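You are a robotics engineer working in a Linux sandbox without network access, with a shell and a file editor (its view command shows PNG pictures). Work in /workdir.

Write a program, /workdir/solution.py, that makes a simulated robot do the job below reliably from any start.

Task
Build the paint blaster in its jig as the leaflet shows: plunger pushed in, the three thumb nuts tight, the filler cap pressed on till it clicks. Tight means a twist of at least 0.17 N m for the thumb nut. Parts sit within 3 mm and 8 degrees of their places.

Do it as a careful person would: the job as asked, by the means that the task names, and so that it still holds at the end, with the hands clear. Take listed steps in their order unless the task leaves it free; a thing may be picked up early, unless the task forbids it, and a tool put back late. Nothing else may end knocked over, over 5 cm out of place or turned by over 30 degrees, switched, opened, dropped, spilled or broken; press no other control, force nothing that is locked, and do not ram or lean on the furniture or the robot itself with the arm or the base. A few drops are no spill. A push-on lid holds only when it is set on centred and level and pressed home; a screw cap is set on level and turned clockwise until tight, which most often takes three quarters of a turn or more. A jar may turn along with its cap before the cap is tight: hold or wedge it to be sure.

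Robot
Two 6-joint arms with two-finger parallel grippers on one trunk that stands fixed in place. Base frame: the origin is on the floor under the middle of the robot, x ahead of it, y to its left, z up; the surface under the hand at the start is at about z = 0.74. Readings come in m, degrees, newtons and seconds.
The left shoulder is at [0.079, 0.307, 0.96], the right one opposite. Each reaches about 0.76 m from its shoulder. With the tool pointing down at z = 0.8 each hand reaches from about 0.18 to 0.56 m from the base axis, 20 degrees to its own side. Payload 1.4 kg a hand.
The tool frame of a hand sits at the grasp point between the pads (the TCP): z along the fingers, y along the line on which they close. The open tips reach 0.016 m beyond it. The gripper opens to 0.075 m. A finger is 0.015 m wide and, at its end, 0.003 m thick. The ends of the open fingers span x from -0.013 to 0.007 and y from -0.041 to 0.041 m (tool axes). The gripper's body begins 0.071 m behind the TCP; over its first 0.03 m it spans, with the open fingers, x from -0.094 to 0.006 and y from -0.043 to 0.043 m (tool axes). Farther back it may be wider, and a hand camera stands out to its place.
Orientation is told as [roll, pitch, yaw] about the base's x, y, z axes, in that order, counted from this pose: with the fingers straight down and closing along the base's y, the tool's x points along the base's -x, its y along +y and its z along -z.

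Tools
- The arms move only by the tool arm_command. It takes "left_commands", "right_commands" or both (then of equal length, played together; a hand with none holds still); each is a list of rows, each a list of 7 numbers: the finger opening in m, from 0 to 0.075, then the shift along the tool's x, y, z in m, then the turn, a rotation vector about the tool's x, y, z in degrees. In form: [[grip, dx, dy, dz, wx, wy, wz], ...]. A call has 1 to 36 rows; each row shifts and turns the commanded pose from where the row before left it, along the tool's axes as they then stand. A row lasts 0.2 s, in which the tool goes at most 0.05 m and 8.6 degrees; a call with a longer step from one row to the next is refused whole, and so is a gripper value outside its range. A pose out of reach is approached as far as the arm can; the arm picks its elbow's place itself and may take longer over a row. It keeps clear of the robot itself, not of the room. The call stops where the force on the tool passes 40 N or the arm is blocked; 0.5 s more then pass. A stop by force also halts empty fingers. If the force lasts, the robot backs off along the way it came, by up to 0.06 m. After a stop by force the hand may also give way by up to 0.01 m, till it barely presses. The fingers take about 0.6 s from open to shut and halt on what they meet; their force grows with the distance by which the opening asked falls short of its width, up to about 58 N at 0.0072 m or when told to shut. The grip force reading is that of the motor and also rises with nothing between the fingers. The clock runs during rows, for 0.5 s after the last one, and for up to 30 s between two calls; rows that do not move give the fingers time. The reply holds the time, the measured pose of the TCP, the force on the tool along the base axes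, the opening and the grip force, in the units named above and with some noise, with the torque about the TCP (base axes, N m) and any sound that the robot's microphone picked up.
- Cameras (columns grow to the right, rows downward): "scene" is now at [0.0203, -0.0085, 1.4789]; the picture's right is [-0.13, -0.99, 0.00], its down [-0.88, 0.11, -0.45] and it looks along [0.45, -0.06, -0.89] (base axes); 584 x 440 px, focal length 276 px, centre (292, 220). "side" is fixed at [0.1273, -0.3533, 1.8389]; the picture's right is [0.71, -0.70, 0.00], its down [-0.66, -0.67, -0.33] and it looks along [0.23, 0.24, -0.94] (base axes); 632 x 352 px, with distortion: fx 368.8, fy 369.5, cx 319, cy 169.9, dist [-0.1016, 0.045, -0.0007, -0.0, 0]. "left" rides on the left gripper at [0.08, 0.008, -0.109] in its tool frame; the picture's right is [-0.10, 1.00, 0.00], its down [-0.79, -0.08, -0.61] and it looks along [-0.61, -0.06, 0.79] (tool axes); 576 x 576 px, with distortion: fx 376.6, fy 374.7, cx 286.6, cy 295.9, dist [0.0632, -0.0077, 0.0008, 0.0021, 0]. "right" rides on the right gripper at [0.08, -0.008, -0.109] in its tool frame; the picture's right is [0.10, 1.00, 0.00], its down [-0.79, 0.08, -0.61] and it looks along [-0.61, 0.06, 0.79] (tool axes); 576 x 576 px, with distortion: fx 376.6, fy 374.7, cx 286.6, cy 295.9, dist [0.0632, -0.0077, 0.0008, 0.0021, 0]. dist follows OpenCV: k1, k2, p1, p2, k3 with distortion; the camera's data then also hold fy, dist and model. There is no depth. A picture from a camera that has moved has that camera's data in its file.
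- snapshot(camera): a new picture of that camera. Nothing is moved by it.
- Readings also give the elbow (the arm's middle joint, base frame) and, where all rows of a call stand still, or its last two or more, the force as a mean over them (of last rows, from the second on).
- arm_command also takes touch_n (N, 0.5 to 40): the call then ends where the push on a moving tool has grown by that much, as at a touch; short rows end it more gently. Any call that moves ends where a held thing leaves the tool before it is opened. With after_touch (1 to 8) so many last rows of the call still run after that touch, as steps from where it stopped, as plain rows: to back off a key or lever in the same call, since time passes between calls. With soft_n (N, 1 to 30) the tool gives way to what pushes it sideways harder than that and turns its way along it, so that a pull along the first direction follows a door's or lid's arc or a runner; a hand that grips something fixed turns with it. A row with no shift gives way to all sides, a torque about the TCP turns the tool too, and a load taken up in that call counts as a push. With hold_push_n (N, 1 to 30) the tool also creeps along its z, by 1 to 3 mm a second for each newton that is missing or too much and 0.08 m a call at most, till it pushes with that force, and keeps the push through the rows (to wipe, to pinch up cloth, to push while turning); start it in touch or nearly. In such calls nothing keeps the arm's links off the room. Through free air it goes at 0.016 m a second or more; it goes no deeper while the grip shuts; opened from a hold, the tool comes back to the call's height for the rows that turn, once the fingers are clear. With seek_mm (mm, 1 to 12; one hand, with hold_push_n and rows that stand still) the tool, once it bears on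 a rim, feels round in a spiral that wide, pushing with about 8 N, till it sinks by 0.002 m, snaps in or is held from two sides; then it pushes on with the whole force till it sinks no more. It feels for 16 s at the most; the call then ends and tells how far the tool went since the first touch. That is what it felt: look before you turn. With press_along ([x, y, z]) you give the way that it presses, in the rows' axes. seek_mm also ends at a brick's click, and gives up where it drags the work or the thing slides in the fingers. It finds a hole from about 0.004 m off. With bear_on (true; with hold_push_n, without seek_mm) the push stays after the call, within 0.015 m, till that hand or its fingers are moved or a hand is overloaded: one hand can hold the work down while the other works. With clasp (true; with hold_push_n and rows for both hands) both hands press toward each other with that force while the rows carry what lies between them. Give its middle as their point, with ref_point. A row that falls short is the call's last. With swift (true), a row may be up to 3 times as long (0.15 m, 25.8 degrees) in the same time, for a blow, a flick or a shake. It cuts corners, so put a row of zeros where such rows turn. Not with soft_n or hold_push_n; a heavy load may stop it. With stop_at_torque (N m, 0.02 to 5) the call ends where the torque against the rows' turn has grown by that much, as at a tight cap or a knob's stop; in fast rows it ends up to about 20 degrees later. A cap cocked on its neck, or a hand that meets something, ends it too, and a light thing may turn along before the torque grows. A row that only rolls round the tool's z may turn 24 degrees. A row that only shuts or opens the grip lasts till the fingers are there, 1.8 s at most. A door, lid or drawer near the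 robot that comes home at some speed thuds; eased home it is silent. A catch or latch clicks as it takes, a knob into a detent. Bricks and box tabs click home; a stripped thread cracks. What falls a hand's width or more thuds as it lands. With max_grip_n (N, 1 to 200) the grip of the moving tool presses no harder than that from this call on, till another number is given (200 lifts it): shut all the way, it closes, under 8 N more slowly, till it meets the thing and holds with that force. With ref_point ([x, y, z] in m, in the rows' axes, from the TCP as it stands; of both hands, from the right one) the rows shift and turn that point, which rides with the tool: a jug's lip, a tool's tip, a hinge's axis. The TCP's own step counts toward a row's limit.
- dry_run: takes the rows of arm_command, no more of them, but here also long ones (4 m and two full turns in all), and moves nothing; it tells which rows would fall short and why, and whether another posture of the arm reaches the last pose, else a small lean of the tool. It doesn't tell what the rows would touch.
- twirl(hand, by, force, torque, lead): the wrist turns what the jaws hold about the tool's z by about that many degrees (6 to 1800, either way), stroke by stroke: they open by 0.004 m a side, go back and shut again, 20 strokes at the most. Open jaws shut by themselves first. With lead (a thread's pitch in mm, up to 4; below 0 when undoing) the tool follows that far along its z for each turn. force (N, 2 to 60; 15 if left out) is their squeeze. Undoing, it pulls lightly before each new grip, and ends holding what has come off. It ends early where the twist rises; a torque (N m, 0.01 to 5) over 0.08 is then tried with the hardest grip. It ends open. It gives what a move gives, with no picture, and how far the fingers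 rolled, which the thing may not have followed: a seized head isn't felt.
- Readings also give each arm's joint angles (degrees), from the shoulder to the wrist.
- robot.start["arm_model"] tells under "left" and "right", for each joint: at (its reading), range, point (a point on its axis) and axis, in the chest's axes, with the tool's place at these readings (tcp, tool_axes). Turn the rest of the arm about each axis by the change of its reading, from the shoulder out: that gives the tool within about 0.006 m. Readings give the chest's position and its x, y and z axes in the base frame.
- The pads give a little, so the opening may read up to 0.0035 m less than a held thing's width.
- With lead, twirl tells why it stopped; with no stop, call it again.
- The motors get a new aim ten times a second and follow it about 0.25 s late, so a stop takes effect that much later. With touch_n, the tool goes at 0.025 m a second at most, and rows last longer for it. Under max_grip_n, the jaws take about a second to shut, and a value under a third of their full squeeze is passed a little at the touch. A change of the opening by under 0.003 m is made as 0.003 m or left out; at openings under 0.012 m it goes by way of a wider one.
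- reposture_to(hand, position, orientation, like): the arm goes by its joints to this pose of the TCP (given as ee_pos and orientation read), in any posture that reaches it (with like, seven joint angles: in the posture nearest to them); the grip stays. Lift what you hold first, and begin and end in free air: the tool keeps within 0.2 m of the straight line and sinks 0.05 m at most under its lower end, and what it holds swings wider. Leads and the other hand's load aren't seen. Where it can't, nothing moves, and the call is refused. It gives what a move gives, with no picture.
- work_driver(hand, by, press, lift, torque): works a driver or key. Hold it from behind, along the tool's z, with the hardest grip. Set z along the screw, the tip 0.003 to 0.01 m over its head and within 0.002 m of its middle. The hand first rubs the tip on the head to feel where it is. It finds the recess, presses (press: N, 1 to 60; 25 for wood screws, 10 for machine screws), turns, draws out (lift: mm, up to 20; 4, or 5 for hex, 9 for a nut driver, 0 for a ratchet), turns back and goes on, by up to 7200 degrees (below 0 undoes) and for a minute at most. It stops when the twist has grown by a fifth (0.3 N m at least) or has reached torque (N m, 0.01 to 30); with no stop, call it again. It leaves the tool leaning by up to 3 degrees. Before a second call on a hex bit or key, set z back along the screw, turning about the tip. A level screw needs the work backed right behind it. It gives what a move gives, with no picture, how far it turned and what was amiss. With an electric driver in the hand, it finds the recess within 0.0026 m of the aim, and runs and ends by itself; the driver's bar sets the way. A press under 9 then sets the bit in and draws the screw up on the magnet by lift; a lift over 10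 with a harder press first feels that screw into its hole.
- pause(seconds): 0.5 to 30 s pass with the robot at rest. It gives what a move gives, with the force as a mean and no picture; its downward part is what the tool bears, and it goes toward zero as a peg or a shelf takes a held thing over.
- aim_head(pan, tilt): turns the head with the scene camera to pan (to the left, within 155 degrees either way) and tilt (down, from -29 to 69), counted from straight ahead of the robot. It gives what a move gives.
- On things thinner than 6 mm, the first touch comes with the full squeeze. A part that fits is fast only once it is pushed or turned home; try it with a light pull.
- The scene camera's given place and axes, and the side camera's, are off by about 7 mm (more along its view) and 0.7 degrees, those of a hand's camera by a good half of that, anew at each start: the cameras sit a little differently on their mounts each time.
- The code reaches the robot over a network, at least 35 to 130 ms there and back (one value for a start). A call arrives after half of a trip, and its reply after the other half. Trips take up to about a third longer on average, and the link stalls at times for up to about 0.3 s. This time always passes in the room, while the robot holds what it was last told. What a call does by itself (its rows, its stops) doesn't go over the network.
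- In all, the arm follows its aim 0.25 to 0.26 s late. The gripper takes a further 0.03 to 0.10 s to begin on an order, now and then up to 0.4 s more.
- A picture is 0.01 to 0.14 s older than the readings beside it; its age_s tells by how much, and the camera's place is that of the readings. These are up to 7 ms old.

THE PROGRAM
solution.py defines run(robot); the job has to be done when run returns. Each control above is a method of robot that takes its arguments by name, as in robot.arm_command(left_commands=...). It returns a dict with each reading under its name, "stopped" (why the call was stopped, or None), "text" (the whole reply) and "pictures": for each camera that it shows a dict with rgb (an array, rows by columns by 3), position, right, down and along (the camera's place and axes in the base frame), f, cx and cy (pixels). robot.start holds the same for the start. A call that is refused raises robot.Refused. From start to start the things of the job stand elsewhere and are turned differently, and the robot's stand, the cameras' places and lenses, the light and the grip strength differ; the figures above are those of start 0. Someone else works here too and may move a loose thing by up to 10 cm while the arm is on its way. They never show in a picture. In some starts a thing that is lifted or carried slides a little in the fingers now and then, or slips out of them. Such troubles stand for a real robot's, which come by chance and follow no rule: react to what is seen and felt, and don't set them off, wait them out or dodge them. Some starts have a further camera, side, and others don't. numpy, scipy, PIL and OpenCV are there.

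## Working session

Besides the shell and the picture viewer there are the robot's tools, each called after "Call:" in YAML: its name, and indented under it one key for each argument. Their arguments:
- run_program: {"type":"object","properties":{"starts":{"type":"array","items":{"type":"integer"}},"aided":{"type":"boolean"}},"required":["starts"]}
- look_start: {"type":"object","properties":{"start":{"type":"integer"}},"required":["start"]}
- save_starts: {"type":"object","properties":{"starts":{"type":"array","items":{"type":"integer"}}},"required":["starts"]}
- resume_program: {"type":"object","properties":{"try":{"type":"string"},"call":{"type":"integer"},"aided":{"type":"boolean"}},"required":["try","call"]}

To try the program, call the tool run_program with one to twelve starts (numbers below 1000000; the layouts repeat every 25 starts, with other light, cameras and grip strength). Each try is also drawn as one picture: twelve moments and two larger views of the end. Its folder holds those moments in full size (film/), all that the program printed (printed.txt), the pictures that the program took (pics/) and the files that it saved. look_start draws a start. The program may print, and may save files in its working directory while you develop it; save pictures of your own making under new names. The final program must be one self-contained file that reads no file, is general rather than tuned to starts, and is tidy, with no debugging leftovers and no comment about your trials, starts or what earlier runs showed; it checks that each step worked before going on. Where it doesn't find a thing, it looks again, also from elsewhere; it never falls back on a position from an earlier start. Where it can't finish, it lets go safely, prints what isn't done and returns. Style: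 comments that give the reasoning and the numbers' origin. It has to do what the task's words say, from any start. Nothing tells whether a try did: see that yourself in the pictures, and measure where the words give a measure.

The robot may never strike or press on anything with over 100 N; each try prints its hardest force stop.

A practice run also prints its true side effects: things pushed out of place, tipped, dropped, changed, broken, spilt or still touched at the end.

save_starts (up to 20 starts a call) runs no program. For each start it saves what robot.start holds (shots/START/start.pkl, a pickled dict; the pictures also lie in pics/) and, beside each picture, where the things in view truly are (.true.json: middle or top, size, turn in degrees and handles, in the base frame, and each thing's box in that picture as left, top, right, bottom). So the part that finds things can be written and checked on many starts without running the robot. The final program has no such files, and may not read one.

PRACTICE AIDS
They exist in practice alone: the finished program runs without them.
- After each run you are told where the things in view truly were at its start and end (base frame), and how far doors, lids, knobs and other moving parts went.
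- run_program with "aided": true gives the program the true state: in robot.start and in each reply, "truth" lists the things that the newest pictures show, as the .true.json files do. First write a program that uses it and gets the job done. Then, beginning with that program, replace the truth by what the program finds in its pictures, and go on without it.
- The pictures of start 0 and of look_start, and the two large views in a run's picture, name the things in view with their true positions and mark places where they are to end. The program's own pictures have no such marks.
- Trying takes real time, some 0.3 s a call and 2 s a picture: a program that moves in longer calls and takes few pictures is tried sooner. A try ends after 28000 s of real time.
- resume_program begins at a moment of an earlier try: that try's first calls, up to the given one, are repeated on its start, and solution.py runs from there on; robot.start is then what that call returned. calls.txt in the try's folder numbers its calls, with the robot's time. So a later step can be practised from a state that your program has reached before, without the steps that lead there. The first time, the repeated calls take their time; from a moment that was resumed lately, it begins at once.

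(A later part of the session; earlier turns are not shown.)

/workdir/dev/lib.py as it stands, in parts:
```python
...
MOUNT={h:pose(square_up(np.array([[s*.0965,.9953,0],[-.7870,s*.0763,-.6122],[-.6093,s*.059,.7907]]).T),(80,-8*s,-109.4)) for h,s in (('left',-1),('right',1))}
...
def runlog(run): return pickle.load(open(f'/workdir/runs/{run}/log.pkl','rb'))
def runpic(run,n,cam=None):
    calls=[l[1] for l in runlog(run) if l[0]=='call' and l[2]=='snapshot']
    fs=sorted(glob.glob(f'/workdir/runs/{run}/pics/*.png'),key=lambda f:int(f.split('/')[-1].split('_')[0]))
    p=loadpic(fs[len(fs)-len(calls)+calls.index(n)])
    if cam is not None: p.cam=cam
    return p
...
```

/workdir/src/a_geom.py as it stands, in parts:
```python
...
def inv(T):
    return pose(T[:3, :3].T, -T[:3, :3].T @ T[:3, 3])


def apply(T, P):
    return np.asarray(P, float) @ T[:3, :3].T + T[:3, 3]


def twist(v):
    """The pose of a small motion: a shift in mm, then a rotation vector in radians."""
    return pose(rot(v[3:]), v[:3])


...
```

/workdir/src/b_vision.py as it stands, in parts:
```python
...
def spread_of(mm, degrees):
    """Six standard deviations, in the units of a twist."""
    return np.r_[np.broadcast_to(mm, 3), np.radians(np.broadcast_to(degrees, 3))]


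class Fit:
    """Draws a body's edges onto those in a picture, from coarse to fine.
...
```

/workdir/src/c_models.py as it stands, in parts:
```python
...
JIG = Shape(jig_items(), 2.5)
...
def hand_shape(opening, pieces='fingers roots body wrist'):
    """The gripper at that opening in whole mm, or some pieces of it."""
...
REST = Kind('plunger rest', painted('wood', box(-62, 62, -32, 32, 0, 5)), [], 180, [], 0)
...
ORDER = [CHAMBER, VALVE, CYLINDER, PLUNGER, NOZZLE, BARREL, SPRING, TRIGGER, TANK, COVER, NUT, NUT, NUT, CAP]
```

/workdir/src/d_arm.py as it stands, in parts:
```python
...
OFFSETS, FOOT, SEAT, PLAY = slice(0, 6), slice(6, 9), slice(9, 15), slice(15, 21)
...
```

View /workdir/tmp/a.png

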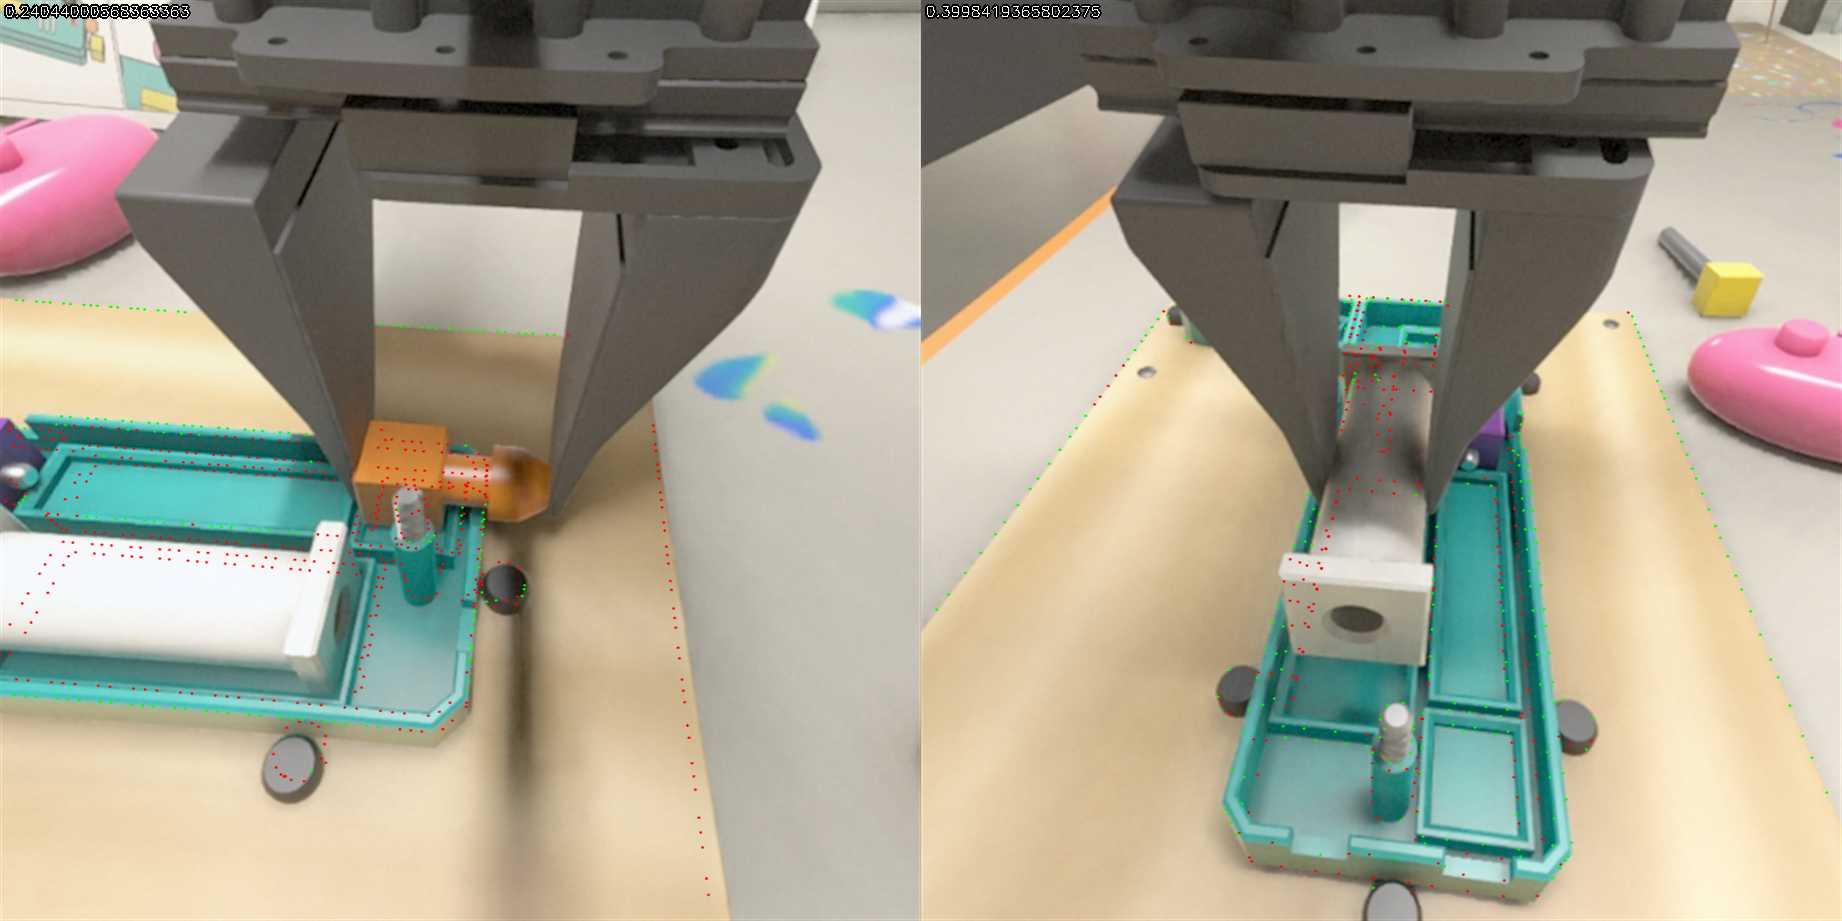

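```bash
cd /workdir/dev; cat >> lib.py <<'E'
def context(run,c):
    """picture with the camera as predicted before the jig fix, and the bodies that hide the jig"""
    L=runlog(run); K={k.name:k for k in ORDER+[REST]}
    f=[l for l in L if l[2]=='fit' and l[3]==c]; pic=runpic(run,c,f[0][5]); st=[l for l in L if l[2]=='state' and l[1]<c]
    name=[l for l in L if l[0]=='call' and l[1]==c][0][3]['camera']
    w=[l for l in L if l[0]=='call' and l[1]<c and name+'_gripper_width' in l[4]][-1][4][name+'_gripper_width']*1000
    seat=MOUNT[name]; others=[]
    if st:
        a=st[-1][4]['arms'][name=='right']; seat=a['told_seat']@twist(a['errors'][SEAT])
        others=[(K[n].shape,T) for n,T,_,s in st[-1][4]['parts'] if s]
    pic.hand=hand_shape(round(w),'fingers roots body'),pic.cam@inv(seat); pic.seat=seat; pic.width=w
    p=[l for l in f if l[4]!='jig']
    if p: others.append((K[p[-1][4]].shape,pic.cam@inv(p[-1][5])@p[-1][7]))
    return pic,[pic.hand]+others,f
E
python - <<'E'
from lib import *
run='017_start13'; J=[l for l in runlog(run) if l[2]=='state'][0][4]['jig']
for c in [25,27,45,48,50,58,62,75,78,80,84,94,98,110,112,114,122,126,161,164]:
    pic,others,f=context(run,c); o=[]
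    for reach in (2.2,5,7.5,11,16):
        fit=Fit(pic,JIG,J,spread_of(5,1),reach,others,pic.cam,most=900)
        p=apply(pic.cam,(0,0,150)); d=apply(J@inv(fit.T),p)-p
        o.append(f'{fit.score:.2f}[{d[0]:4.1f} {d[1]:4.1f} {d[2]:4.1f}]')
    print(c,' '.join(o),round(fit.length))
E
```

```text
25 0.48[-0.3  3.3 -0.6] 0.47[-0.3  3.3 -0.6] 0.47[-0.4  3.3 -0.6] 0.48[-0.3  3.3 -0.5] 0.47[-0.4  3.3 -0.6] 510
27 0.54[ 0.3  0.7 -1.2] 0.54[ 0.3  0.7 -1.2] 0.54[ 0.3  0.7 -1.2] 0.54[ 0.3  0.7 -1.2] 0.54[ 0.3  0.7 -1.2] 442
45 0.00[ 0.0  0.0  0.0] 0.00[ 0.0  0.0  0.0] 0.00[ 0.0  0.0  0.0] 0.00[ 0.0  0.0  0.0] 0.00[ 0.0  0.0  0.0] 0
48 0.50[ 1.4 -2.1 -1.5] 0.50[ 1.4 -2.1 -1.5] 0.50[ 1.5 -2.1 -1.5] 0.50[ 1.5 -2.1 -1.5] 0.50[ 1.5 -2.1 -1.5] 1261
50 0.48[-0.8 -0.1 -0.2] 0.48[-0.8 -0.1 -0.2] 0.48[-0.8 -0.1 -0.2] 0.47[-0.8 -0.3 -0.2] 0.48[-0.8 -0.1 -0.2] 1180
58 0.49[-0.2 -0.5  0.2] 0.49[-0.2 -0.5  0.2] 0.49[-0.2 -0.5  0.2] 0.49[-0.2 -0.5  0.2] 0.49[-0.2 -0.5  0.2] 1217
62 0.49[-0.5 -0.6 -0.8] 0.49[-0.5 -0.6 -0.8] 0.49[-0.5 -0.6 -0.8] 0.49[-0.5 -0.6 -0.8] 0.49[-0.5 -0.6 -0.8] 1671
75 0.00[ 0.0  0.0  0.0] 0.00[ 0.0  0.0  0.0] 0.00[ 0.0  0.0  0.0] 0.00[ 0.0  0.0  0.0] 0.00[ 0.0  0.0  0.0] 0
78 0.46[ 1.3  0.4 -0.1] 0.46[ 1.3  0.4 -0.1] 0.46[ 1.3  0.4 -0.1] 0.46[ 1.3  0.4 -0.1] 0.46[ 1.3  0.4 -0.1] 1017
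80 0.44[ 0.0  0.6  0.2] 0.44[ 0.0  0.6  0.2] 0.44[ 0.0  0.6  0.2] 0.44[ 0.0  0.6  0.2] 0.44[ 0.0  0.6  0.2] 966
84 0.44[-0.5  0.9 -0.0] 0.44[-0.5  0.9 -0.0] 0.44[-0.4  0.9 -0.0] 0.44[-0.4  0.9 -0.0] 0.44[-0.5  0.9 -0.0] 951
94 0.43[ 0.5 -0.4  0.4] 0.43[ 0.5 -0.4  0.4] 0.43[ 0.5 -0.4  0.4] 0.43[ 0.5 -0.4  0.4] 0.43[ 0.5 -0.4  0.4] 972
98 0.44[ 2.2 -1.3  0.0] 0.44[ 2.2 -1.3  0.0] 0.44[ 2.2 -1.3  0.0] 0.44[ 2.2 -1.3  0.0] 0.45[ 2.2 -1.3  0.0] 1269
110 0.36[ 0.2 -0.3  5.1] 0.36[ 0.1 -0.3  5.3] 0.36[ 0.1 -0.3  5.1] 0.36[ 0.1 -0.3  5.3] 0.36[ 0.1 -0.3  5.3] 1284
112 0.30[-0.3  0.0 -0.4] 0.33[-0.7 -0.4  5.7] 0.33[-0.5 -0.2  5.5] 0.33[-0.8 -0.4  5.8] 0.33[-0.8 -0.4  5.8] 1184
114 0.45[ 2.6  0.4 -1.1] 0.32[-1.6  0.3  5.5] 0.32[-1.7  0.3  5.6] 0.32[-1.6  0.3  5.3] 0.32[-1.7  0.3  5.4] 1157
122 0.45[ 1.9 -0.2  0.5] 0.30[-1.7 -0.3  6.0] 0.29[-2.1 -0.3  6.3] 0.30[-1.9 -0.3  6.2] 0.29[-2.0 -0.3  6.2] 1181
126 0.38[-0.9  0.7  6.4] 0.38[-0.8  0.8  6.6] 0.38[-0.8  0.8  6.6] 0.39[-0.8  0.8  6.5] 0.38[-0.8  0.8  6.6] 1316
161 0.55[ 0.7 -0.8 -2.3] 0.55[ 0.7 -0.8 -2.4] 0.54[ 0.7 -0.8 -2.4] 0.54[ 0.7 -0.8 -2.5] 0.54[ 0.7 -0.8 -2.4] 1379
164 0.43[-0.4  1.3  0.2] 0.43[-0.4  1.3  0.2] 0.43[-0.4  1.3  0.2] 0.43[-0.4  1.3  0.2] 0.44[-0.4  1.3  0.2] 1025
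```

```bash
cd /workdir; ls; wc -l src/* dev/*.py; cat src/a_geom.py
```

```text
dev
pics
runs
shots
solution.py
src
start0
tmp
   140 src/a_geom.py
   404 src/b_vision.py
   161 src/c_models.py
   216 src/d_arm.py
   158 src/e_bench.py
    96 src/f_find.py
   137 src/g_plan.py
   128 src/h_handle.py
    76 dev/ba.py
    13 dev/build.py
    13 dev/cam.py
    27 dev/err2.py
    23 dev/errfit.py
    18 dev/exp_base.py
    37 dev/fingerfit.py
    10 dev/fric.py
    52 dev/hooks.py
    35 dev/kin.py
   111 dev/lib.py
    14 dev/mont.py
   214 dev/old_vision.py
    12 dev/p.py
    66 dev/partfit.py
     9 dev/parts_data.py
    13 dev/rect.py
    51 dev/shellfit.py
    40 dev/shellfit2.py
    19 dev/stiff.py
    31 dev/sweep.py
     9 dev/t.py
    25 dev/t2.py
    21 dev/t3.py
    15 dev/t4.py
    27 dev/t5.py
     8 dev/truth.py
    14 dev/x_fric.py
    28 dev/x_stiff.py
    19 dev/x_survey.py
    33 dev/x_try.py
  2523 total
import functools

import cv2
import numpy as np
from scipy.spatial.transform import Rotation

# ---------------------------------------------------------------------------------------------
# Geometry. All lengths are in mm and all poses are 4 x 4 matrices; only Arm talks in metres.
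# ---------------------------------------------------------------------------------------------
X, Y, Z = np.eye(3)


def unit(v):
    v = np.asarray(v, float)
    return v / np.maximum(np.linalg.norm(v, axis=-1, keepdims=True), 1e-12)


def rot(v):
    """Rotation matrix of a rotation vector in radians."""
    return cv2.Rodrigues(np.array(v, float))[0]


def rotvec(R):
    return Rotation.from_matrix(R[:3, :3]).as_rotvec()


def pose(R=None, p=(0, 0, 0)):
    T = np.eye(4)
    T[:3, 3] = p
    if R is not None:
        T[:3, :3] = R
    return T


def shift(x=0.0, y=0.0, z=0.0):
    return pose(None, (x, y, z))


def turn(axis, degrees):
    return pose(rot(unit(axis) * np.radians(degrees)))


def flat(x, y, z, yaw):
    return shift(x, y, z) @ turn(Z, yaw)


def inv(T):
    return pose(T[:3, :3].T, -T[:3, :3].T @ T[:3, 3])


def apply(T, P):
    return np.asarray(P, float) @ T[:3, :3].T + T[:3, 3]


def twist(v):
    """The pose of a small motion: a shift in mm, then a rotation vector in radians."""
    return pose(rot(v[3:]), v[:3])


def untwist(T):
    return np.r_[T[:3, 3], rotvec(T)]


def yaw_of(T):
    return np.degrees(np.arctan2(T[1, 0], T[0, 0]))


def tilt_of(T):
    return np.degrees(np.arccos(np.clip(T[2, 2], -1, 1)))


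def wrap(degrees, period=360.0):
    return (degrees + period / 2) % period - period / 2


def gap(A, B):
    """Distance in mm and angle in degrees between two poses."""
    d = untwist(inv(A) @ B)
    return np.linalg.norm(d[:3]), np.degrees(np.linalg.norm(d[3:]))


def square_up(R):
    u, _, vt = np.linalg.svd(np.array(R, float))
    return u @ vt


# A solid is convex and given as a stack of rings of points: an array (rings, corners, 3).
def prism(outline, z0, z1):
    o = np.array(outline, float)
    return np.array([np.c_[o, np.full(len(o), z)] for z in (z0, z1)])


def box(x0, x1, y0, y1, z0, z1):
    return prism([(x0, y0), (x1, y0), (x1, y1), (x0, y1)], z0, z1)


def lathe(x, y, profile, n=16, phase=0.0):
    """Round solid about a vertical axis; the profile lists (radius, height)."""
    a = (np.arange(n) + phase) * 2 * np.pi / n
    return np.array([np.c_[x + r * np.cos(a), y + r * np.sin(a), np.full(n, z)] for r, z in profile])


def post(x, y, r, z0, z1, n=16):
    return lathe(x, y, [(r, z0), (r, z1)], n)


def along_x(solid):
    """Lay a solid down, so that its z becomes x (and its x, y become y, z)."""
    return solid[..., [2, 0, 1]]


def inset(outline, d):
    o = np.array(outline, float)
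    t = unit(np.roll(o, -1, 0) - o)
    n = np.c_[-t[:, 1], t[:, 0]]
    m = np.roll(n, 1, 0)
    return o + d * (n + m) / (1 + (n * m).sum(1))[:, None]


def walls(outline, thick, z0, z1, notches=()):
    """Walls inside an anticlockwise outline. A notch is (side, axis, from, to, sill height)."""
    o, i = np.array(outline, float), inset(outline, thick)
    out = []
    for k in range(len(o)):
        k1 = (k + 1) % len(o)
        a, b = o[k], i[k]
        for _, axis, c0, c1, sill in [n for n in notches if n[0] == k]:
            for c, top in ((c0, z1), (c1, sill)):
                a1, b1 = a.copy(), b.copy()
                a1[axis] = b1[axis] = c
                out.append(prism([a, a1, b1, b], z0, top))
                a, b = a1, b1
        out.append(prism([a, o[k1], i[k1], b], z0, z1))
    return out


def pocket(x, y, dx, dy, z0, z1, thick, yaw=0.0):
    """Low walls round an opening of dx by dy with its middle at x, y."""
    a, b = dx / 2 + thick, dy / 2 + thick
    return [apply(flat(x, y, 0, yaw), s) for s in walls([(-a, -b), (a, -b), (a, b), (-a, b)], thick, z0, z1)]
```

```bash
cd /workdir; cat src/b_vision.py
```

```text
# ---------------------------------------------------------------------------------------------
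# Vision: bodies are modelled as convex solids, and their edges are laid over the pictures.
# ---------------------------------------------------------------------------------------------
# Colours of upward faces as the cameras show them (RGB). They only predict the sign and the hue
# of the step across an edge. The last number is 0 where the brightness can't be foretold: metal
# mirrors the lamps, and white plastic is brighter or darker than the table as the shadows fall.
PAINTS = {
    'table': (178, 174, 160, 1), 'wood': (225, 185, 125, 1), 'teal': (35, 160, 148, 1),
    'blue': (45, 80, 205, 1), 'purple': (115, 45, 165, 1), 'white': (225, 220, 203, 0),
    'orange': (240, 115, 35, 1), 'red': (220, 45, 40, 1), 'pink': (240, 75, 135, 1),
    'yellow': (235, 205, 40, 1), 'black': (50, 50, 50, 1), 'hole': (10, 10, 10, 1),
    'metal': (125, 122, 118, 0), 'rod': (80, 80, 80, 1), 'finger': (48, 47, 44, 1),
}
PAINT_INDEX = {name: i for i, name in enumerate(PAINTS)}
PAINT_RGB = np.array([v[:3] for v in PAINTS.values()], float)
PAINT_SURE = np.array([v[3] for v in PAINTS.values()], bool)
# Brightness and two hue axes of the log of RGB. Shadows shift only the first.
OPPONENT = np.array([[1 / 3, 1 / 3, 1 / 3], [0.8, -0.8, 0], [0.5, 0.5, -1.0]], np.float32)


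def tones(rgb):
    return np.log(np.asarray(rgb, np.float32) + 25) @ OPPONENT.T


def disc(d):
    return cv2.getStructuringElement(cv2.MORPH_ELLIPSE, (int(d) | 1,) * 2)


# The clearances in mm that are told apart; below zero, bodies overlap.
MARGINS = (-2, 0, 1, 2, 3, 4, 6, 9, 13, 18, 25)


class Shape:
    """A body made of convex solids, with points along all its edges."""

    def __init__(self, items, step=2.0, rough=False):
        """items: (solid, name of its paint) pairs. A rough body is known by its texture alone."""
        verts, planes, edges = [], [], []
        for solid, _ in items:
            k, n = solid.shape[:2]
            idx = np.arange(k * n).reshape(k, n) + sum(map(len, verts))
            mid = solid.mean((0, 1))
            nxt = np.roll(solid, -1, 1)
            side = np.cross(nxt[1:] - solid[:-1], solid[1:] - nxt[:-1]).reshape(-1, 3)
            caps = [np.cross(solid[r] - mid, nxt[r] - mid).sum(0) for r in (0, -1)]
            at = np.vstack([((solid[1:] + nxt[:-1]) / 2).reshape(-1, 3), solid[0].mean(0), solid[-1].mean(0)])
            normal = unit(np.vstack([side] + caps))
            normal *= np.where(((at - mid) * normal).sum(1) < 0, -1, 1)[:, None]
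            f0 = sum(map(len, planes))
            face = np.arange((k - 1) * n).reshape(k - 1, n) + f0
            rings = np.vstack([np.full(n, f0 + (k - 1) * n), face, np.full(n, f0 + (k - 1) * n + 1)])
            for parts in ((idx, np.roll(idx, -1, 1), rings[:-1], rings[1:]),
                          (idx[:-1], idx[1:], np.roll(face, 1, 1), face)):
                edges.append(np.stack([a.ravel() for a in np.broadcast_arrays(*parts, len(verts))], 1))
            planes.append(np.c_[normal, -(at * normal).sum(1)])
            verts.append(solid.reshape(-1, 3))
        self.items, self.rough, self.cell = items, rough, step / 2.5
        self.paint = np.array([PAINT_INDEX[name] for _, name in items])
        self.verts, self.planes = np.vstack(verts), np.vstack(planes)
        self.faces = np.array([len(p) for p in planes])
        self.first_face = np.cumsum(self.faces) - self.faces
        self.first_vert = np.cumsum([0] + [len(v) for v in verts[:-1]])
        self.middle = (self.verts.min(0) + self.verts.max(0)) / 2
        self.radius = np.linalg.norm(self.verts - self.middle, axis=1).max()
        e = np.vstack(edges)
        length = np.linalg.norm(self.verts[e[:, 1]] - self.verts[e[:, 0]], axis=1)
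        e, length = e[length > 0.3], length[length > 0.3]
        count = np.maximum(1, np.round(length / step)).astype(int)
        self.frac = np.concatenate([(np.arange(c) + 0.5) / c for c in count])
        e, self.share = np.repeat(e, count, 0), np.repeat(length / count, count)
        a, b = self.verts[e[:, 0]], self.verts[e[:, 1]]
        self.ends, self.owner = e[:, :2], e[:, 4]
        self.points, self.tangents = a + (b - a) * self.frac[:, None], unit(b - a)
        self.n1, self.n2 = self.planes[e[:, 2], :3], self.planes[e[:, 3], :3]
        # Faces that meet at under 35 degrees are facets of something round: no crease shows.
        self.sharp = (self.n1 * self.n2).sum(1) < 0.82

    def depth_of(self, P):
        """How deep the points lie in the body; below zero outside, never more than they are away."""
        d = P @ self.planes[:, :3].T + self.planes[:, 3]
        return -np.maximum.reduceat(d, self.first_face, 1).min(1)

    def skin(self):
        """Points all over the surface, about a twelfth of each solid's size apart."""
        out = []
        for solid, _ in self.items:
            apart = max(1.5, np.ptp(solid, axis=(0, 1)).max() / 12)
            ends = [np.broadcast_to(ring.mean(0), solid[:1].shape) for ring in (solid[0], solid[-1])]
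            P = np.concatenate([ends[0], solid, ends[1]])
            # First from ring to ring, then round each ring.
            for closed in (False, True):
                P = np.concatenate([np.linspace(a, b, int(np.abs(b - a).max() / apart) + 1, endpoint=False)
                                    for a, b in zip(P, np.roll(P, -1, 0) if closed else P[1:])]).swapaxes(0, 1)
            P = P.reshape(-1, 3)
            out.append(P[np.unique(np.round(P / apart * 1.5), axis=0, return_index=True)[1]])
        return np.vstack(out + [self.verts])

    def roofs(self):
        """A map of the body's height, grown by each of the margins, and the place of its first cell."""
        corner = self.verts.min(0)[:2] - MARGINS[-1] - 2 * self.cell
        size = np.ceil((self.verts.max(0)[:2] + MARGINS[-1] + 2 * self.cell - corner) / self.cell).astype(int)
        grid = corner + self.cell * (np.indices(size).reshape(2, -1).T + 0.5)
        # Seen from 100 m above, the rays are as good as parallel.
        depth = cast([(self, pose(np.diag([1, -1, -1]), (0, 0, 1e5)))], np.c_[grid * (1e-5, -1e-5), np.ones(len(grid))])[0]
        roof = np.maximum(1e5 - depth, -1e3).reshape(size).astype(np.float32)
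        return np.dstack([(cv2.dilate if m > 0 else cv2.erode)(roof, disc(2 * round(abs(m) / self.cell))) + m
                          for m in MARGINS]), corner

    def room(self, P):
        """The largest margin that the points keep from the body as they come down on it from above."""
        roofs, corner = self.roofs
        i, j = np.clip((P[:, :2] - corner) / self.cell, 0, np.array(roofs.shape[:2]) - 1).astype(int).T
        near = roofs[i, j, -1] > P[:, 2]
        free = (roofs[i[near], j[near]] < P[near, 2:]).all(0).sum()
        return MARGINS[free - 1] if free else -5


def cast(bodies, rays):
    """First hits of camera rays (z = 1) on (shape, pose in the camera) pairs.

    Gives the depth, the face's normal, the paint and the index of the body (-1: none).
    """
    depth, normal = np.full(len(rays), np.inf), np.zeros((len(rays), 3))
    paint, who = np.zeros(len(rays), int), np.full(len(rays), -1)
    for index, (shape, T) in enumerate(bodies):
        V = apply(T, shape.verts)
        uv = V[:, :2] / np.maximum(V[:, 2:], 1e-3)
        lo, hi = np.minimum.reduceat(uv, shape.first_vert), np.maximum.reduceat(uv, shape.first_vert)
        near = np.nonzero(((rays[:, :2] >= lo.min(0)) & (rays[:, :2] <= hi.max(0))).all(1))[0]
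        u, v = rays[near, :1], rays[near, 1:2]
        r, s = np.nonzero((u >= lo[:, 0]) & (u <= hi[:, 0]) & (v >= lo[:, 1]) & (v <= hi[:, 1]))
        if not len(r):
            continue
        r, count = near[r], shape.faces[s]
        start = np.cumsum(count) - count
        face = np.repeat(shape.first_face[s] - start, count) + np.arange(count.sum())
        n = shape.planes[:, :3] @ T[:3, :3].T
        d = shape.planes[:, 3] - n @ T[:3, 3]
        rate = n[face, 0] * np.repeat(rays[r, 0], count) + n[face, 1] * np.repeat(rays[r, 1], count) + n[face, 2]
        t = -d[face] / np.where(np.abs(rate) < 1e-9, 1e-9, rate)
        inward = rate <= -1e-9
        enter = np.maximum.reduceat(np.where(inward, t, -np.inf), start)
        leave = np.minimum.reduceat(np.where(inward, np.inf, t), start)
        entry = np.maximum.reduceat(np.where(t == np.repeat(enter, count), face, 0), start)
        hit = np.nonzero((enter < leave) & (enter > 0) & (enter < depth[r]))[0]
        hit = hit[np.argsort(-enter[hit])]
        depth[r[hit]], normal[r[hit]] = enter[hit], n[entry[hit]]
        paint[r[hit]], who[r[hit]] = shape.paint[s[hit]], index
    return depth, normal, paint, who


class Picture:
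    """One picture with its lens. `cam` is the camera's pose: as told at first, then as corrected."""

    def __init__(self, data):
        self.rgb = np.asarray(data['rgb'])
        self.size = np.array(self.rgb.shape[1::-1])
        self.f = np.array([data['f'], data.get('fy') or data['f']], float)
        self.c = np.array([data['cx'], data['cy']], float)
        self.dist = np.zeros(5) if data.get('dist') is None else np.array(data['dist'], float)
        axes = np.array([data['right'], data['down'], data['along']], float).T
        self.cam = self.told = pose(square_up(axes), np.array(data['position']) * 1000)
        self.layers = {}

    def project(self, P):
        """Pixels of points given in the camera's frame."""
        z = np.maximum(P[..., 2], 1)
        x, y = P[..., 0] / z, P[..., 1] / z
        r = np.minimum(x * x + y * y, 2.5)
        k1, k2, p1, p2, k3 = self.dist
        g = 1 + r * (k1 + r * (k2 + r * k3))
        return np.stack([x * g + 2 * p1 * x * y + p2 * (r + 2 * x * x),
                         y * g + p1 * (r + 2 * y * y) + 2 * p2 * x * y], -1) * self.f + self.c

    def pixels(self, P):
        return self.project(apply(inv(self.cam), P))

    def rays(self, px):
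        K = np.array([[self.f[0], 0, self.c[0]], [0, self.f[1], self.c[1]], [0, 0, 1]])
        xy = cv2.undistortPoints(np.array(px, float).reshape(-1, 1, 2), K, self.dist).reshape(-1, 2)
        return np.c_[xy, np.ones(len(xy))]

    def on_level(self, px, z):
        """Where the pixels' rays meet the level z."""
        r = self.rays(px) @ self.cam[:3, :3].T
        return self.cam[:3, 3] + r * ((z - self.cam[2, 3]) / np.minimum(r[:, 2:], -1e-3))

    def inside(self, px, margin=3):
        return ((px > margin) & (px < self.size - 1 - margin)).all(-1)

    def scale(self, p):
        """Pixels to the mm at a point."""
        return self.f[0] / max(apply(inv(self.cam), p)[2], 20)

    def layer(self, blur, pitch=0):
        """The picture smoothed; with a pitch in pixels, bright just where it has stripes that fine."""
        if (blur, pitch) not in self.layers:
            image = self.rgb.astype(np.float32)
            if pitch:
                grey = np.log(cv2.GaussianBlur(image.mean(2), (0, 0), 0.6) + 25)
                lines = np.maximum(*(cv2.morphologyEx(grey, op, disc(pitch * 0.8 + 2))
                                     for op in (cv2.MORPH_TOPHAT, cv2.MORPH_BLACKHAT)))
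                lines = cv2.morphologyEx(np.clip((lines - 0.06) / 0.1, 0, 1), cv2.MORPH_CLOSE, disc(pitch * 1.2))
                image = np.dstack([60 + 100 * cv2.morphologyEx(lines, cv2.MORPH_OPEN, disc(pitch * 1.6))] * 3)
            self.layers[blur, pitch] = cv2.GaussianBlur(image, (0, 0), blur)
        return self.layers[blur, pitch]


def sample(image, px):
    px = px.astype(np.float32)
    return cv2.remap(image, px[..., 0], px[..., 1], cv2.INTER_LINEAR, borderMode=cv2.BORDER_REPLICATE)


class Edges:
    """The edge points of one body that should show in a picture, and the colour step across each."""

    def __init__(self, pic, shape, T, others=(), most=600):
        self.pic, self.shape = pic, shape
        # The turns of the spring are 3.4 mm apart.
        self.pitch = max(2, round(3.4 * pic.scale(apply(T, shape.middle)))) if shape.rough else 0
        eye = inv(pic.cam)
        bodies = [(s, eye @ B) for s, B in [(shape, T)] + list(others)]
        T, up = bodies[0][1], eye[:3, 2]
        sight = inv(T)[:3, 3] - shape.points
        a, b = (sight * shape.n1).sum(1) > 0, (sight * shape.n2).sum(1) > 0
        i = np.nonzero((a != b) | (a & shape.sharp))[0]
        P = apply(T, shape.points[i])
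        keep = pic.inside(pic.project(P)) & (P[:, 2] > 20) & (np.hypot(P[:, 0], P[:, 1]) < 1.55 * P[:, 2])
        thin = max(1.0, keep.sum() / most)
        self.framed = keep.mean() if len(keep) else 0.0
        keep = np.nonzero(keep)[0][np.arange(0, keep.sum() - 0.5, thin).astype(int)]
        i, P = i[keep], P[keep]
        # Two rays pass a hair to either side of each point and tell what is seen there.
        across = np.cross(P, shape.tangents[i] @ T[:3, :3].T)
        slant = np.linalg.norm(across, axis=1) / np.linalg.norm(P, axis=1)
        both = np.vstack([P + 0.06 * unit(across), P - 0.06 * unit(across)])
        depth, normal, paint, who = (v.reshape((2, len(i)) + v.shape[1:]) for v in cast(bodies, both / both[:, 2:]))
        # Light comes from above: upright faces get about a third of what level ones get.
        normal[who < 0] = up
        shade = 0.38 + 0.62 * np.clip(normal @ up, -0.2, 1)
        look = tones(PAINT_RGB[paint] * shade[..., None])
        step = look[0] - look[1]
        self.outline = paint[0] != paint[1]
        if shape.rough:
            step = np.outer((who[0] == 0) * 1.0 - (who[1] == 0), X)
        # Shadows change the brightness and not the hue, so the hue leads wherever it changes.
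        coloured = np.linalg.norm(step[:, 1:], axis=1) > 0.3
        sure = PAINT_SURE[paint].all(0) | (paint == PAINT_INDEX['white']).all(0) | shape.rough
        self.gain = np.where(coloured[:, None], (0.3, 1, 1), 1)
        step *= self.gain
        step[~sure, 0] = 0
        self.signed = coloured | (sure & (np.linalg.norm(step, axis=1) > 0.15))
        self.step, self.index = unit(step), i
        # An outline between two paints is a true step; a crease is rounded and only shaded.
        self.weight = np.where(self.outline, 1.0, 0.5) * np.minimum(
            thin * shape.share[i] * slant * pic.f[0] / P[:, 2] / 4, 1.5)
        hidden = depth.max(0) < P[:, 2] - 1.0
        self.clear = self.framed * (1 - (hidden & (who > 0).any(0)).sum() / max(len(i), 1))
        shows = self.signed | (~sure & (self.outline | ((normal[0] * normal[1]).sum(1) < 0.82)))
        own = (who == 0).any(0) & ((who == 0) | (depth > P[:, 2] - 1.0)).all(0)
        self.only(~hidden & own & (slant > 0.2) & shows)

    def only(self, keep):
        for name in ('index', 'step', 'gain', 'signed', 'outline', 'weight'):
            setattr(self, name, getattr(self, name)[keep])
        return self

    def lay(self, T):
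        """The points' pixels, the normals there, and how a pixel moves as its point moves in the body."""
        T = inv(self.pic.cam) @ T
        P = apply(T, self.shape.points[self.index])
        px = self.pic.project(P)
        slope = np.stack([self.pic.project(P + 0.05 * T[:3, k]) - px for k in range(3)], 2) / 0.05
        t = unit(np.einsum('nij,nj->ni', slope, self.shape.tangents[self.index]))
        return px, np.c_[-t[:, 1], t[:, 0]], slope

    def likeness(self, rise):
        """How much of each rise (points, places, tones) is of the kind that the point expects."""
        rise = rise * self.gain[:, None].astype(np.float32)
        along = np.maximum(np.einsum('nsc,nc->ns', rise, self.step.astype(np.float32)), 0)
        whole = np.sqrt(np.einsum('nsc,nsc->ns', rise, rise)) + 1e-6
        # Edges between two greys are faint; they count from half the strength on.
        return np.where(self.signed[:, None], along ** 3 / whole ** 2, 2 * whole)

    def match(self, T, reach):
        """Offsets in pixels to the like steps in the picture, sought about `reach` pixels round.

        Also gives how sure each is (0 to 1) and how it changes as the point moves in the body's axes.
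        """
        px, n, slope = self.lay(T)
        coarse = max(1, round(reach / 3))
        image = self.pic.layer(0.6 * coarse, self.pitch)
        half = round(2.5 * reach / coarse + 2)
        s = np.arange(-half, half + 0.1, 0.5) * coarse
        line, t = px[:, None] + n[:, None] * s[:, None], n[:, None, ::-1] * (1, -1)
        v = sum(sample(image, line + k * t) for k in (-1.2, 0, 1.2)) / 3
        # Steps are taken relative to one level for each line: a log would pull them to the dark side.
        level = v[:, np.abs(s) <= reach + 1.5].mean(1, keepdims=True) + 25
        g = self.likeness(((v[:, 2:] - v[:, :-2]) / level) @ OPPONENT.T)
        left, mid, right = g[:, :-2], g[:, 1:-1], g[:, 2:]
        at = s[2:-2] + 0.25 * coarse * (left - right) / np.minimum(left - 2 * mid + right, -1e-9)
        # Each peak votes by its strength (a step of 6% a pixel counts half) and by its nearness.
        vote = np.where((mid >= left) & (mid > right), mid ** 2 / (mid ** 2 + 0.06 ** 2), 0)
        at = np.where(vote > 0, at, 0)
        vote *= np.exp(-0.5 * (at / reach) ** 2)
        total = np.maximum(vote.sum(1), 1e-9)
        offset = (vote * at).sum(1) / total
        spread = (vote * (at - offset[:, None]) ** 2).sum(1) / total
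        sure = np.minimum(total, 1) / (1 + spread / (0.4 + 0.25 * reach ** 2))
        return offset, sure, np.einsum('ni,nij->nj', n, slope)


def spread_of(mm, degrees):
    """Six standard deviations, in the units of a twist."""
    return np.r_[np.broadcast_to(mm, 3), np.radians(np.broadcast_to(degrees, 3))]


class Fit:
    """Draws a body's edges onto those in a picture, from coarse to fine.

    The body is expected at `prior`, give or take `spread` along and about the axes of `frame`.
    T is the pose found, score the share of its edges that the picture bears out, and info the
    information that the picture gives on a twist in that frame.
    """

    def __init__(self, pic, shape, T, spread, reach, others=(), frame=None, prior=None, most=600):
        prior = T if prior is None else prior
        self.frame = F = shift(*apply(prior, shape.middle)) if frame is None else frame
        self.T, self.score, self.info, self.clear, self.length = T, 0.0, np.zeros((6, 6)), 0.0, 0.0
        for reach in [r for r in (24, 16, 11, 7.5, 5, 3.3, 2.2, 1.5) if r <= reach] + [1.0]:
            edges = Edges(pic, shape, self.T, others, most)
            if reach > 3 and edges.outline.sum() > 12:
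                edges.only(edges.outline)
            if len(edges.index) < 6:
                self.score = 0.0
                return
            for _ in range(3):
                offset, sure, G = edges.match(self.T, reach)
                B = inv(F) @ self.T
                G = G @ B[:3, :3].T
                J = np.c_[G, np.cross(apply(B, shape.points[edges.index]), G)]
                # The points' errors aren't independent: one of unit weight is taken as good to a pixel.
                w = sure * edges.weight / max(1.0, reach / 2) ** 2
                self.info = J.T @ (J * w[:, None])
                away = untwist(B @ inv(prior) @ F)
                d = np.linalg.solve(self.info + np.diag(spread ** -2.0), J.T @ (w * offset) - away / spread ** 2)
                self.T = F @ twist(d) @ B
            self.score = np.average(sure, weights=edges.weight)
            self.clear, self.length = edges.clear, 4 * edges.weight.sum()


def search(pic, shape, T, radius, turns, others=(), count=4, pivot=None):
    """The likeliest poses of a body that lies as at T, but shifted and turned on its level."""
    middle = apply(T, shape.middle if pivot is None else pivot)
    scale = pic.scale(middle)
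    # The grid is a 15th of the body's radius wide, but between 1.3 and 5 pixels.
    cell = np.clip(shape.radius * scale / 15, 1.3, 5)
    steps = np.arange(-round(radius * scale / cell), round(radius * scale / cell) + 1) * cell / scale
    grid = np.array([(x, y, 0) for x in steps for y in steps if np.hypot(x, y) <= radius + 1])
    eye, found, slopes = inv(pic.cam), [], None
    for angle in turns:
        B = shift(*middle) @ turn(Z, angle) @ shift(*-middle) @ T
        edges = Edges(pic, shape, B, most=160)
        if len(edges.index) < 8:
            continue
        if slopes is None:
            blur = round(cell * 0.6, 1)
            slopes = np.dstack(np.gradient(tones(pic.layer(blur, edges.pitch)) * (blur / 0.6) ** 0.5, axis=(1, 0)))
        n = edges.lay(B)[1].astype(np.float32)[:, None]
        px = pic.project(apply(eye @ B, shape.points[edges.index])[:, None] + grid @ eye[:3, :3].T)
        g = slopes[tuple(np.clip(px + 0.5, 0, pic.size - 1).astype(int).T[::-1].swapaxes(1, 2))]
        like = edges.likeness(g[..., :3] * n[..., :1] + g[..., 3:] * n[..., 1:])
        stray = edges.likeness(g[..., :3] * n[..., 1:] - g[..., 3:] * n[..., :1])
        # A step counts if it runs along the edge, not across it.
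        vote = like ** 2 / (like ** 2 + 6 * stray ** 2 + 0.04 ** 2) * pic.inside(px)
        score = edges.weight @ vote / edges.weight.sum()
        for k in np.argsort(-score)[:12]:
            found.append((score[k], shift(*grid[k]) @ B))
    best = []
    for _, B in sorted(found, key=lambda f: -f[0]):
        if all(np.abs(apply(B, shape.verts) - apply(C, shape.verts)).max() > 3.5 * cell / scale for C in best):
            best.append(B)
            if len(best) == count:
                break
    return [Fit(pic, shape, B, spread_of((6, 6, 1.5), (0.7, 0.7, 8)), 1.7 * cell, others, most=250) for B in best]


def patches(mask):
    """The pixels of each connected patch of a mask, the largest first."""
    count, labels, stats, _ = cv2.connectedComponentsWithStats(mask.astype(np.uint8))
    return [np.argwhere(labels == k)[:, ::-1] for k in 1 + np.argsort(-stats[1:count, 4]) if stats[k, 4] >= 12]


def hued(pic, paint, table):
    """A mask of the pixels in that paint. The hue is counted from the table's, which undoes a colour cast."""
    hue = tones(pic.layer(0.6))[..., 1:]
    hue = hue - np.median(hue[table], axis=0)
    like = (tones(PAINTS[paint][:3]) - tones(PAINTS['table'][:3]))[1:]
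    along = hue @ like / (like @ like)
    # The nearest two paints, yellow and orange, are 21 degrees of hue apart.
    same = (along > 0.45) & (along < 1.9) & (hue @ unit(like) > np.cos(np.radians(19)) * np.linalg.norm(hue, axis=2))
    return cv2.morphologyEx(same.astype(np.uint8), cv2.MORPH_OPEN, disc(3)) > 0
```

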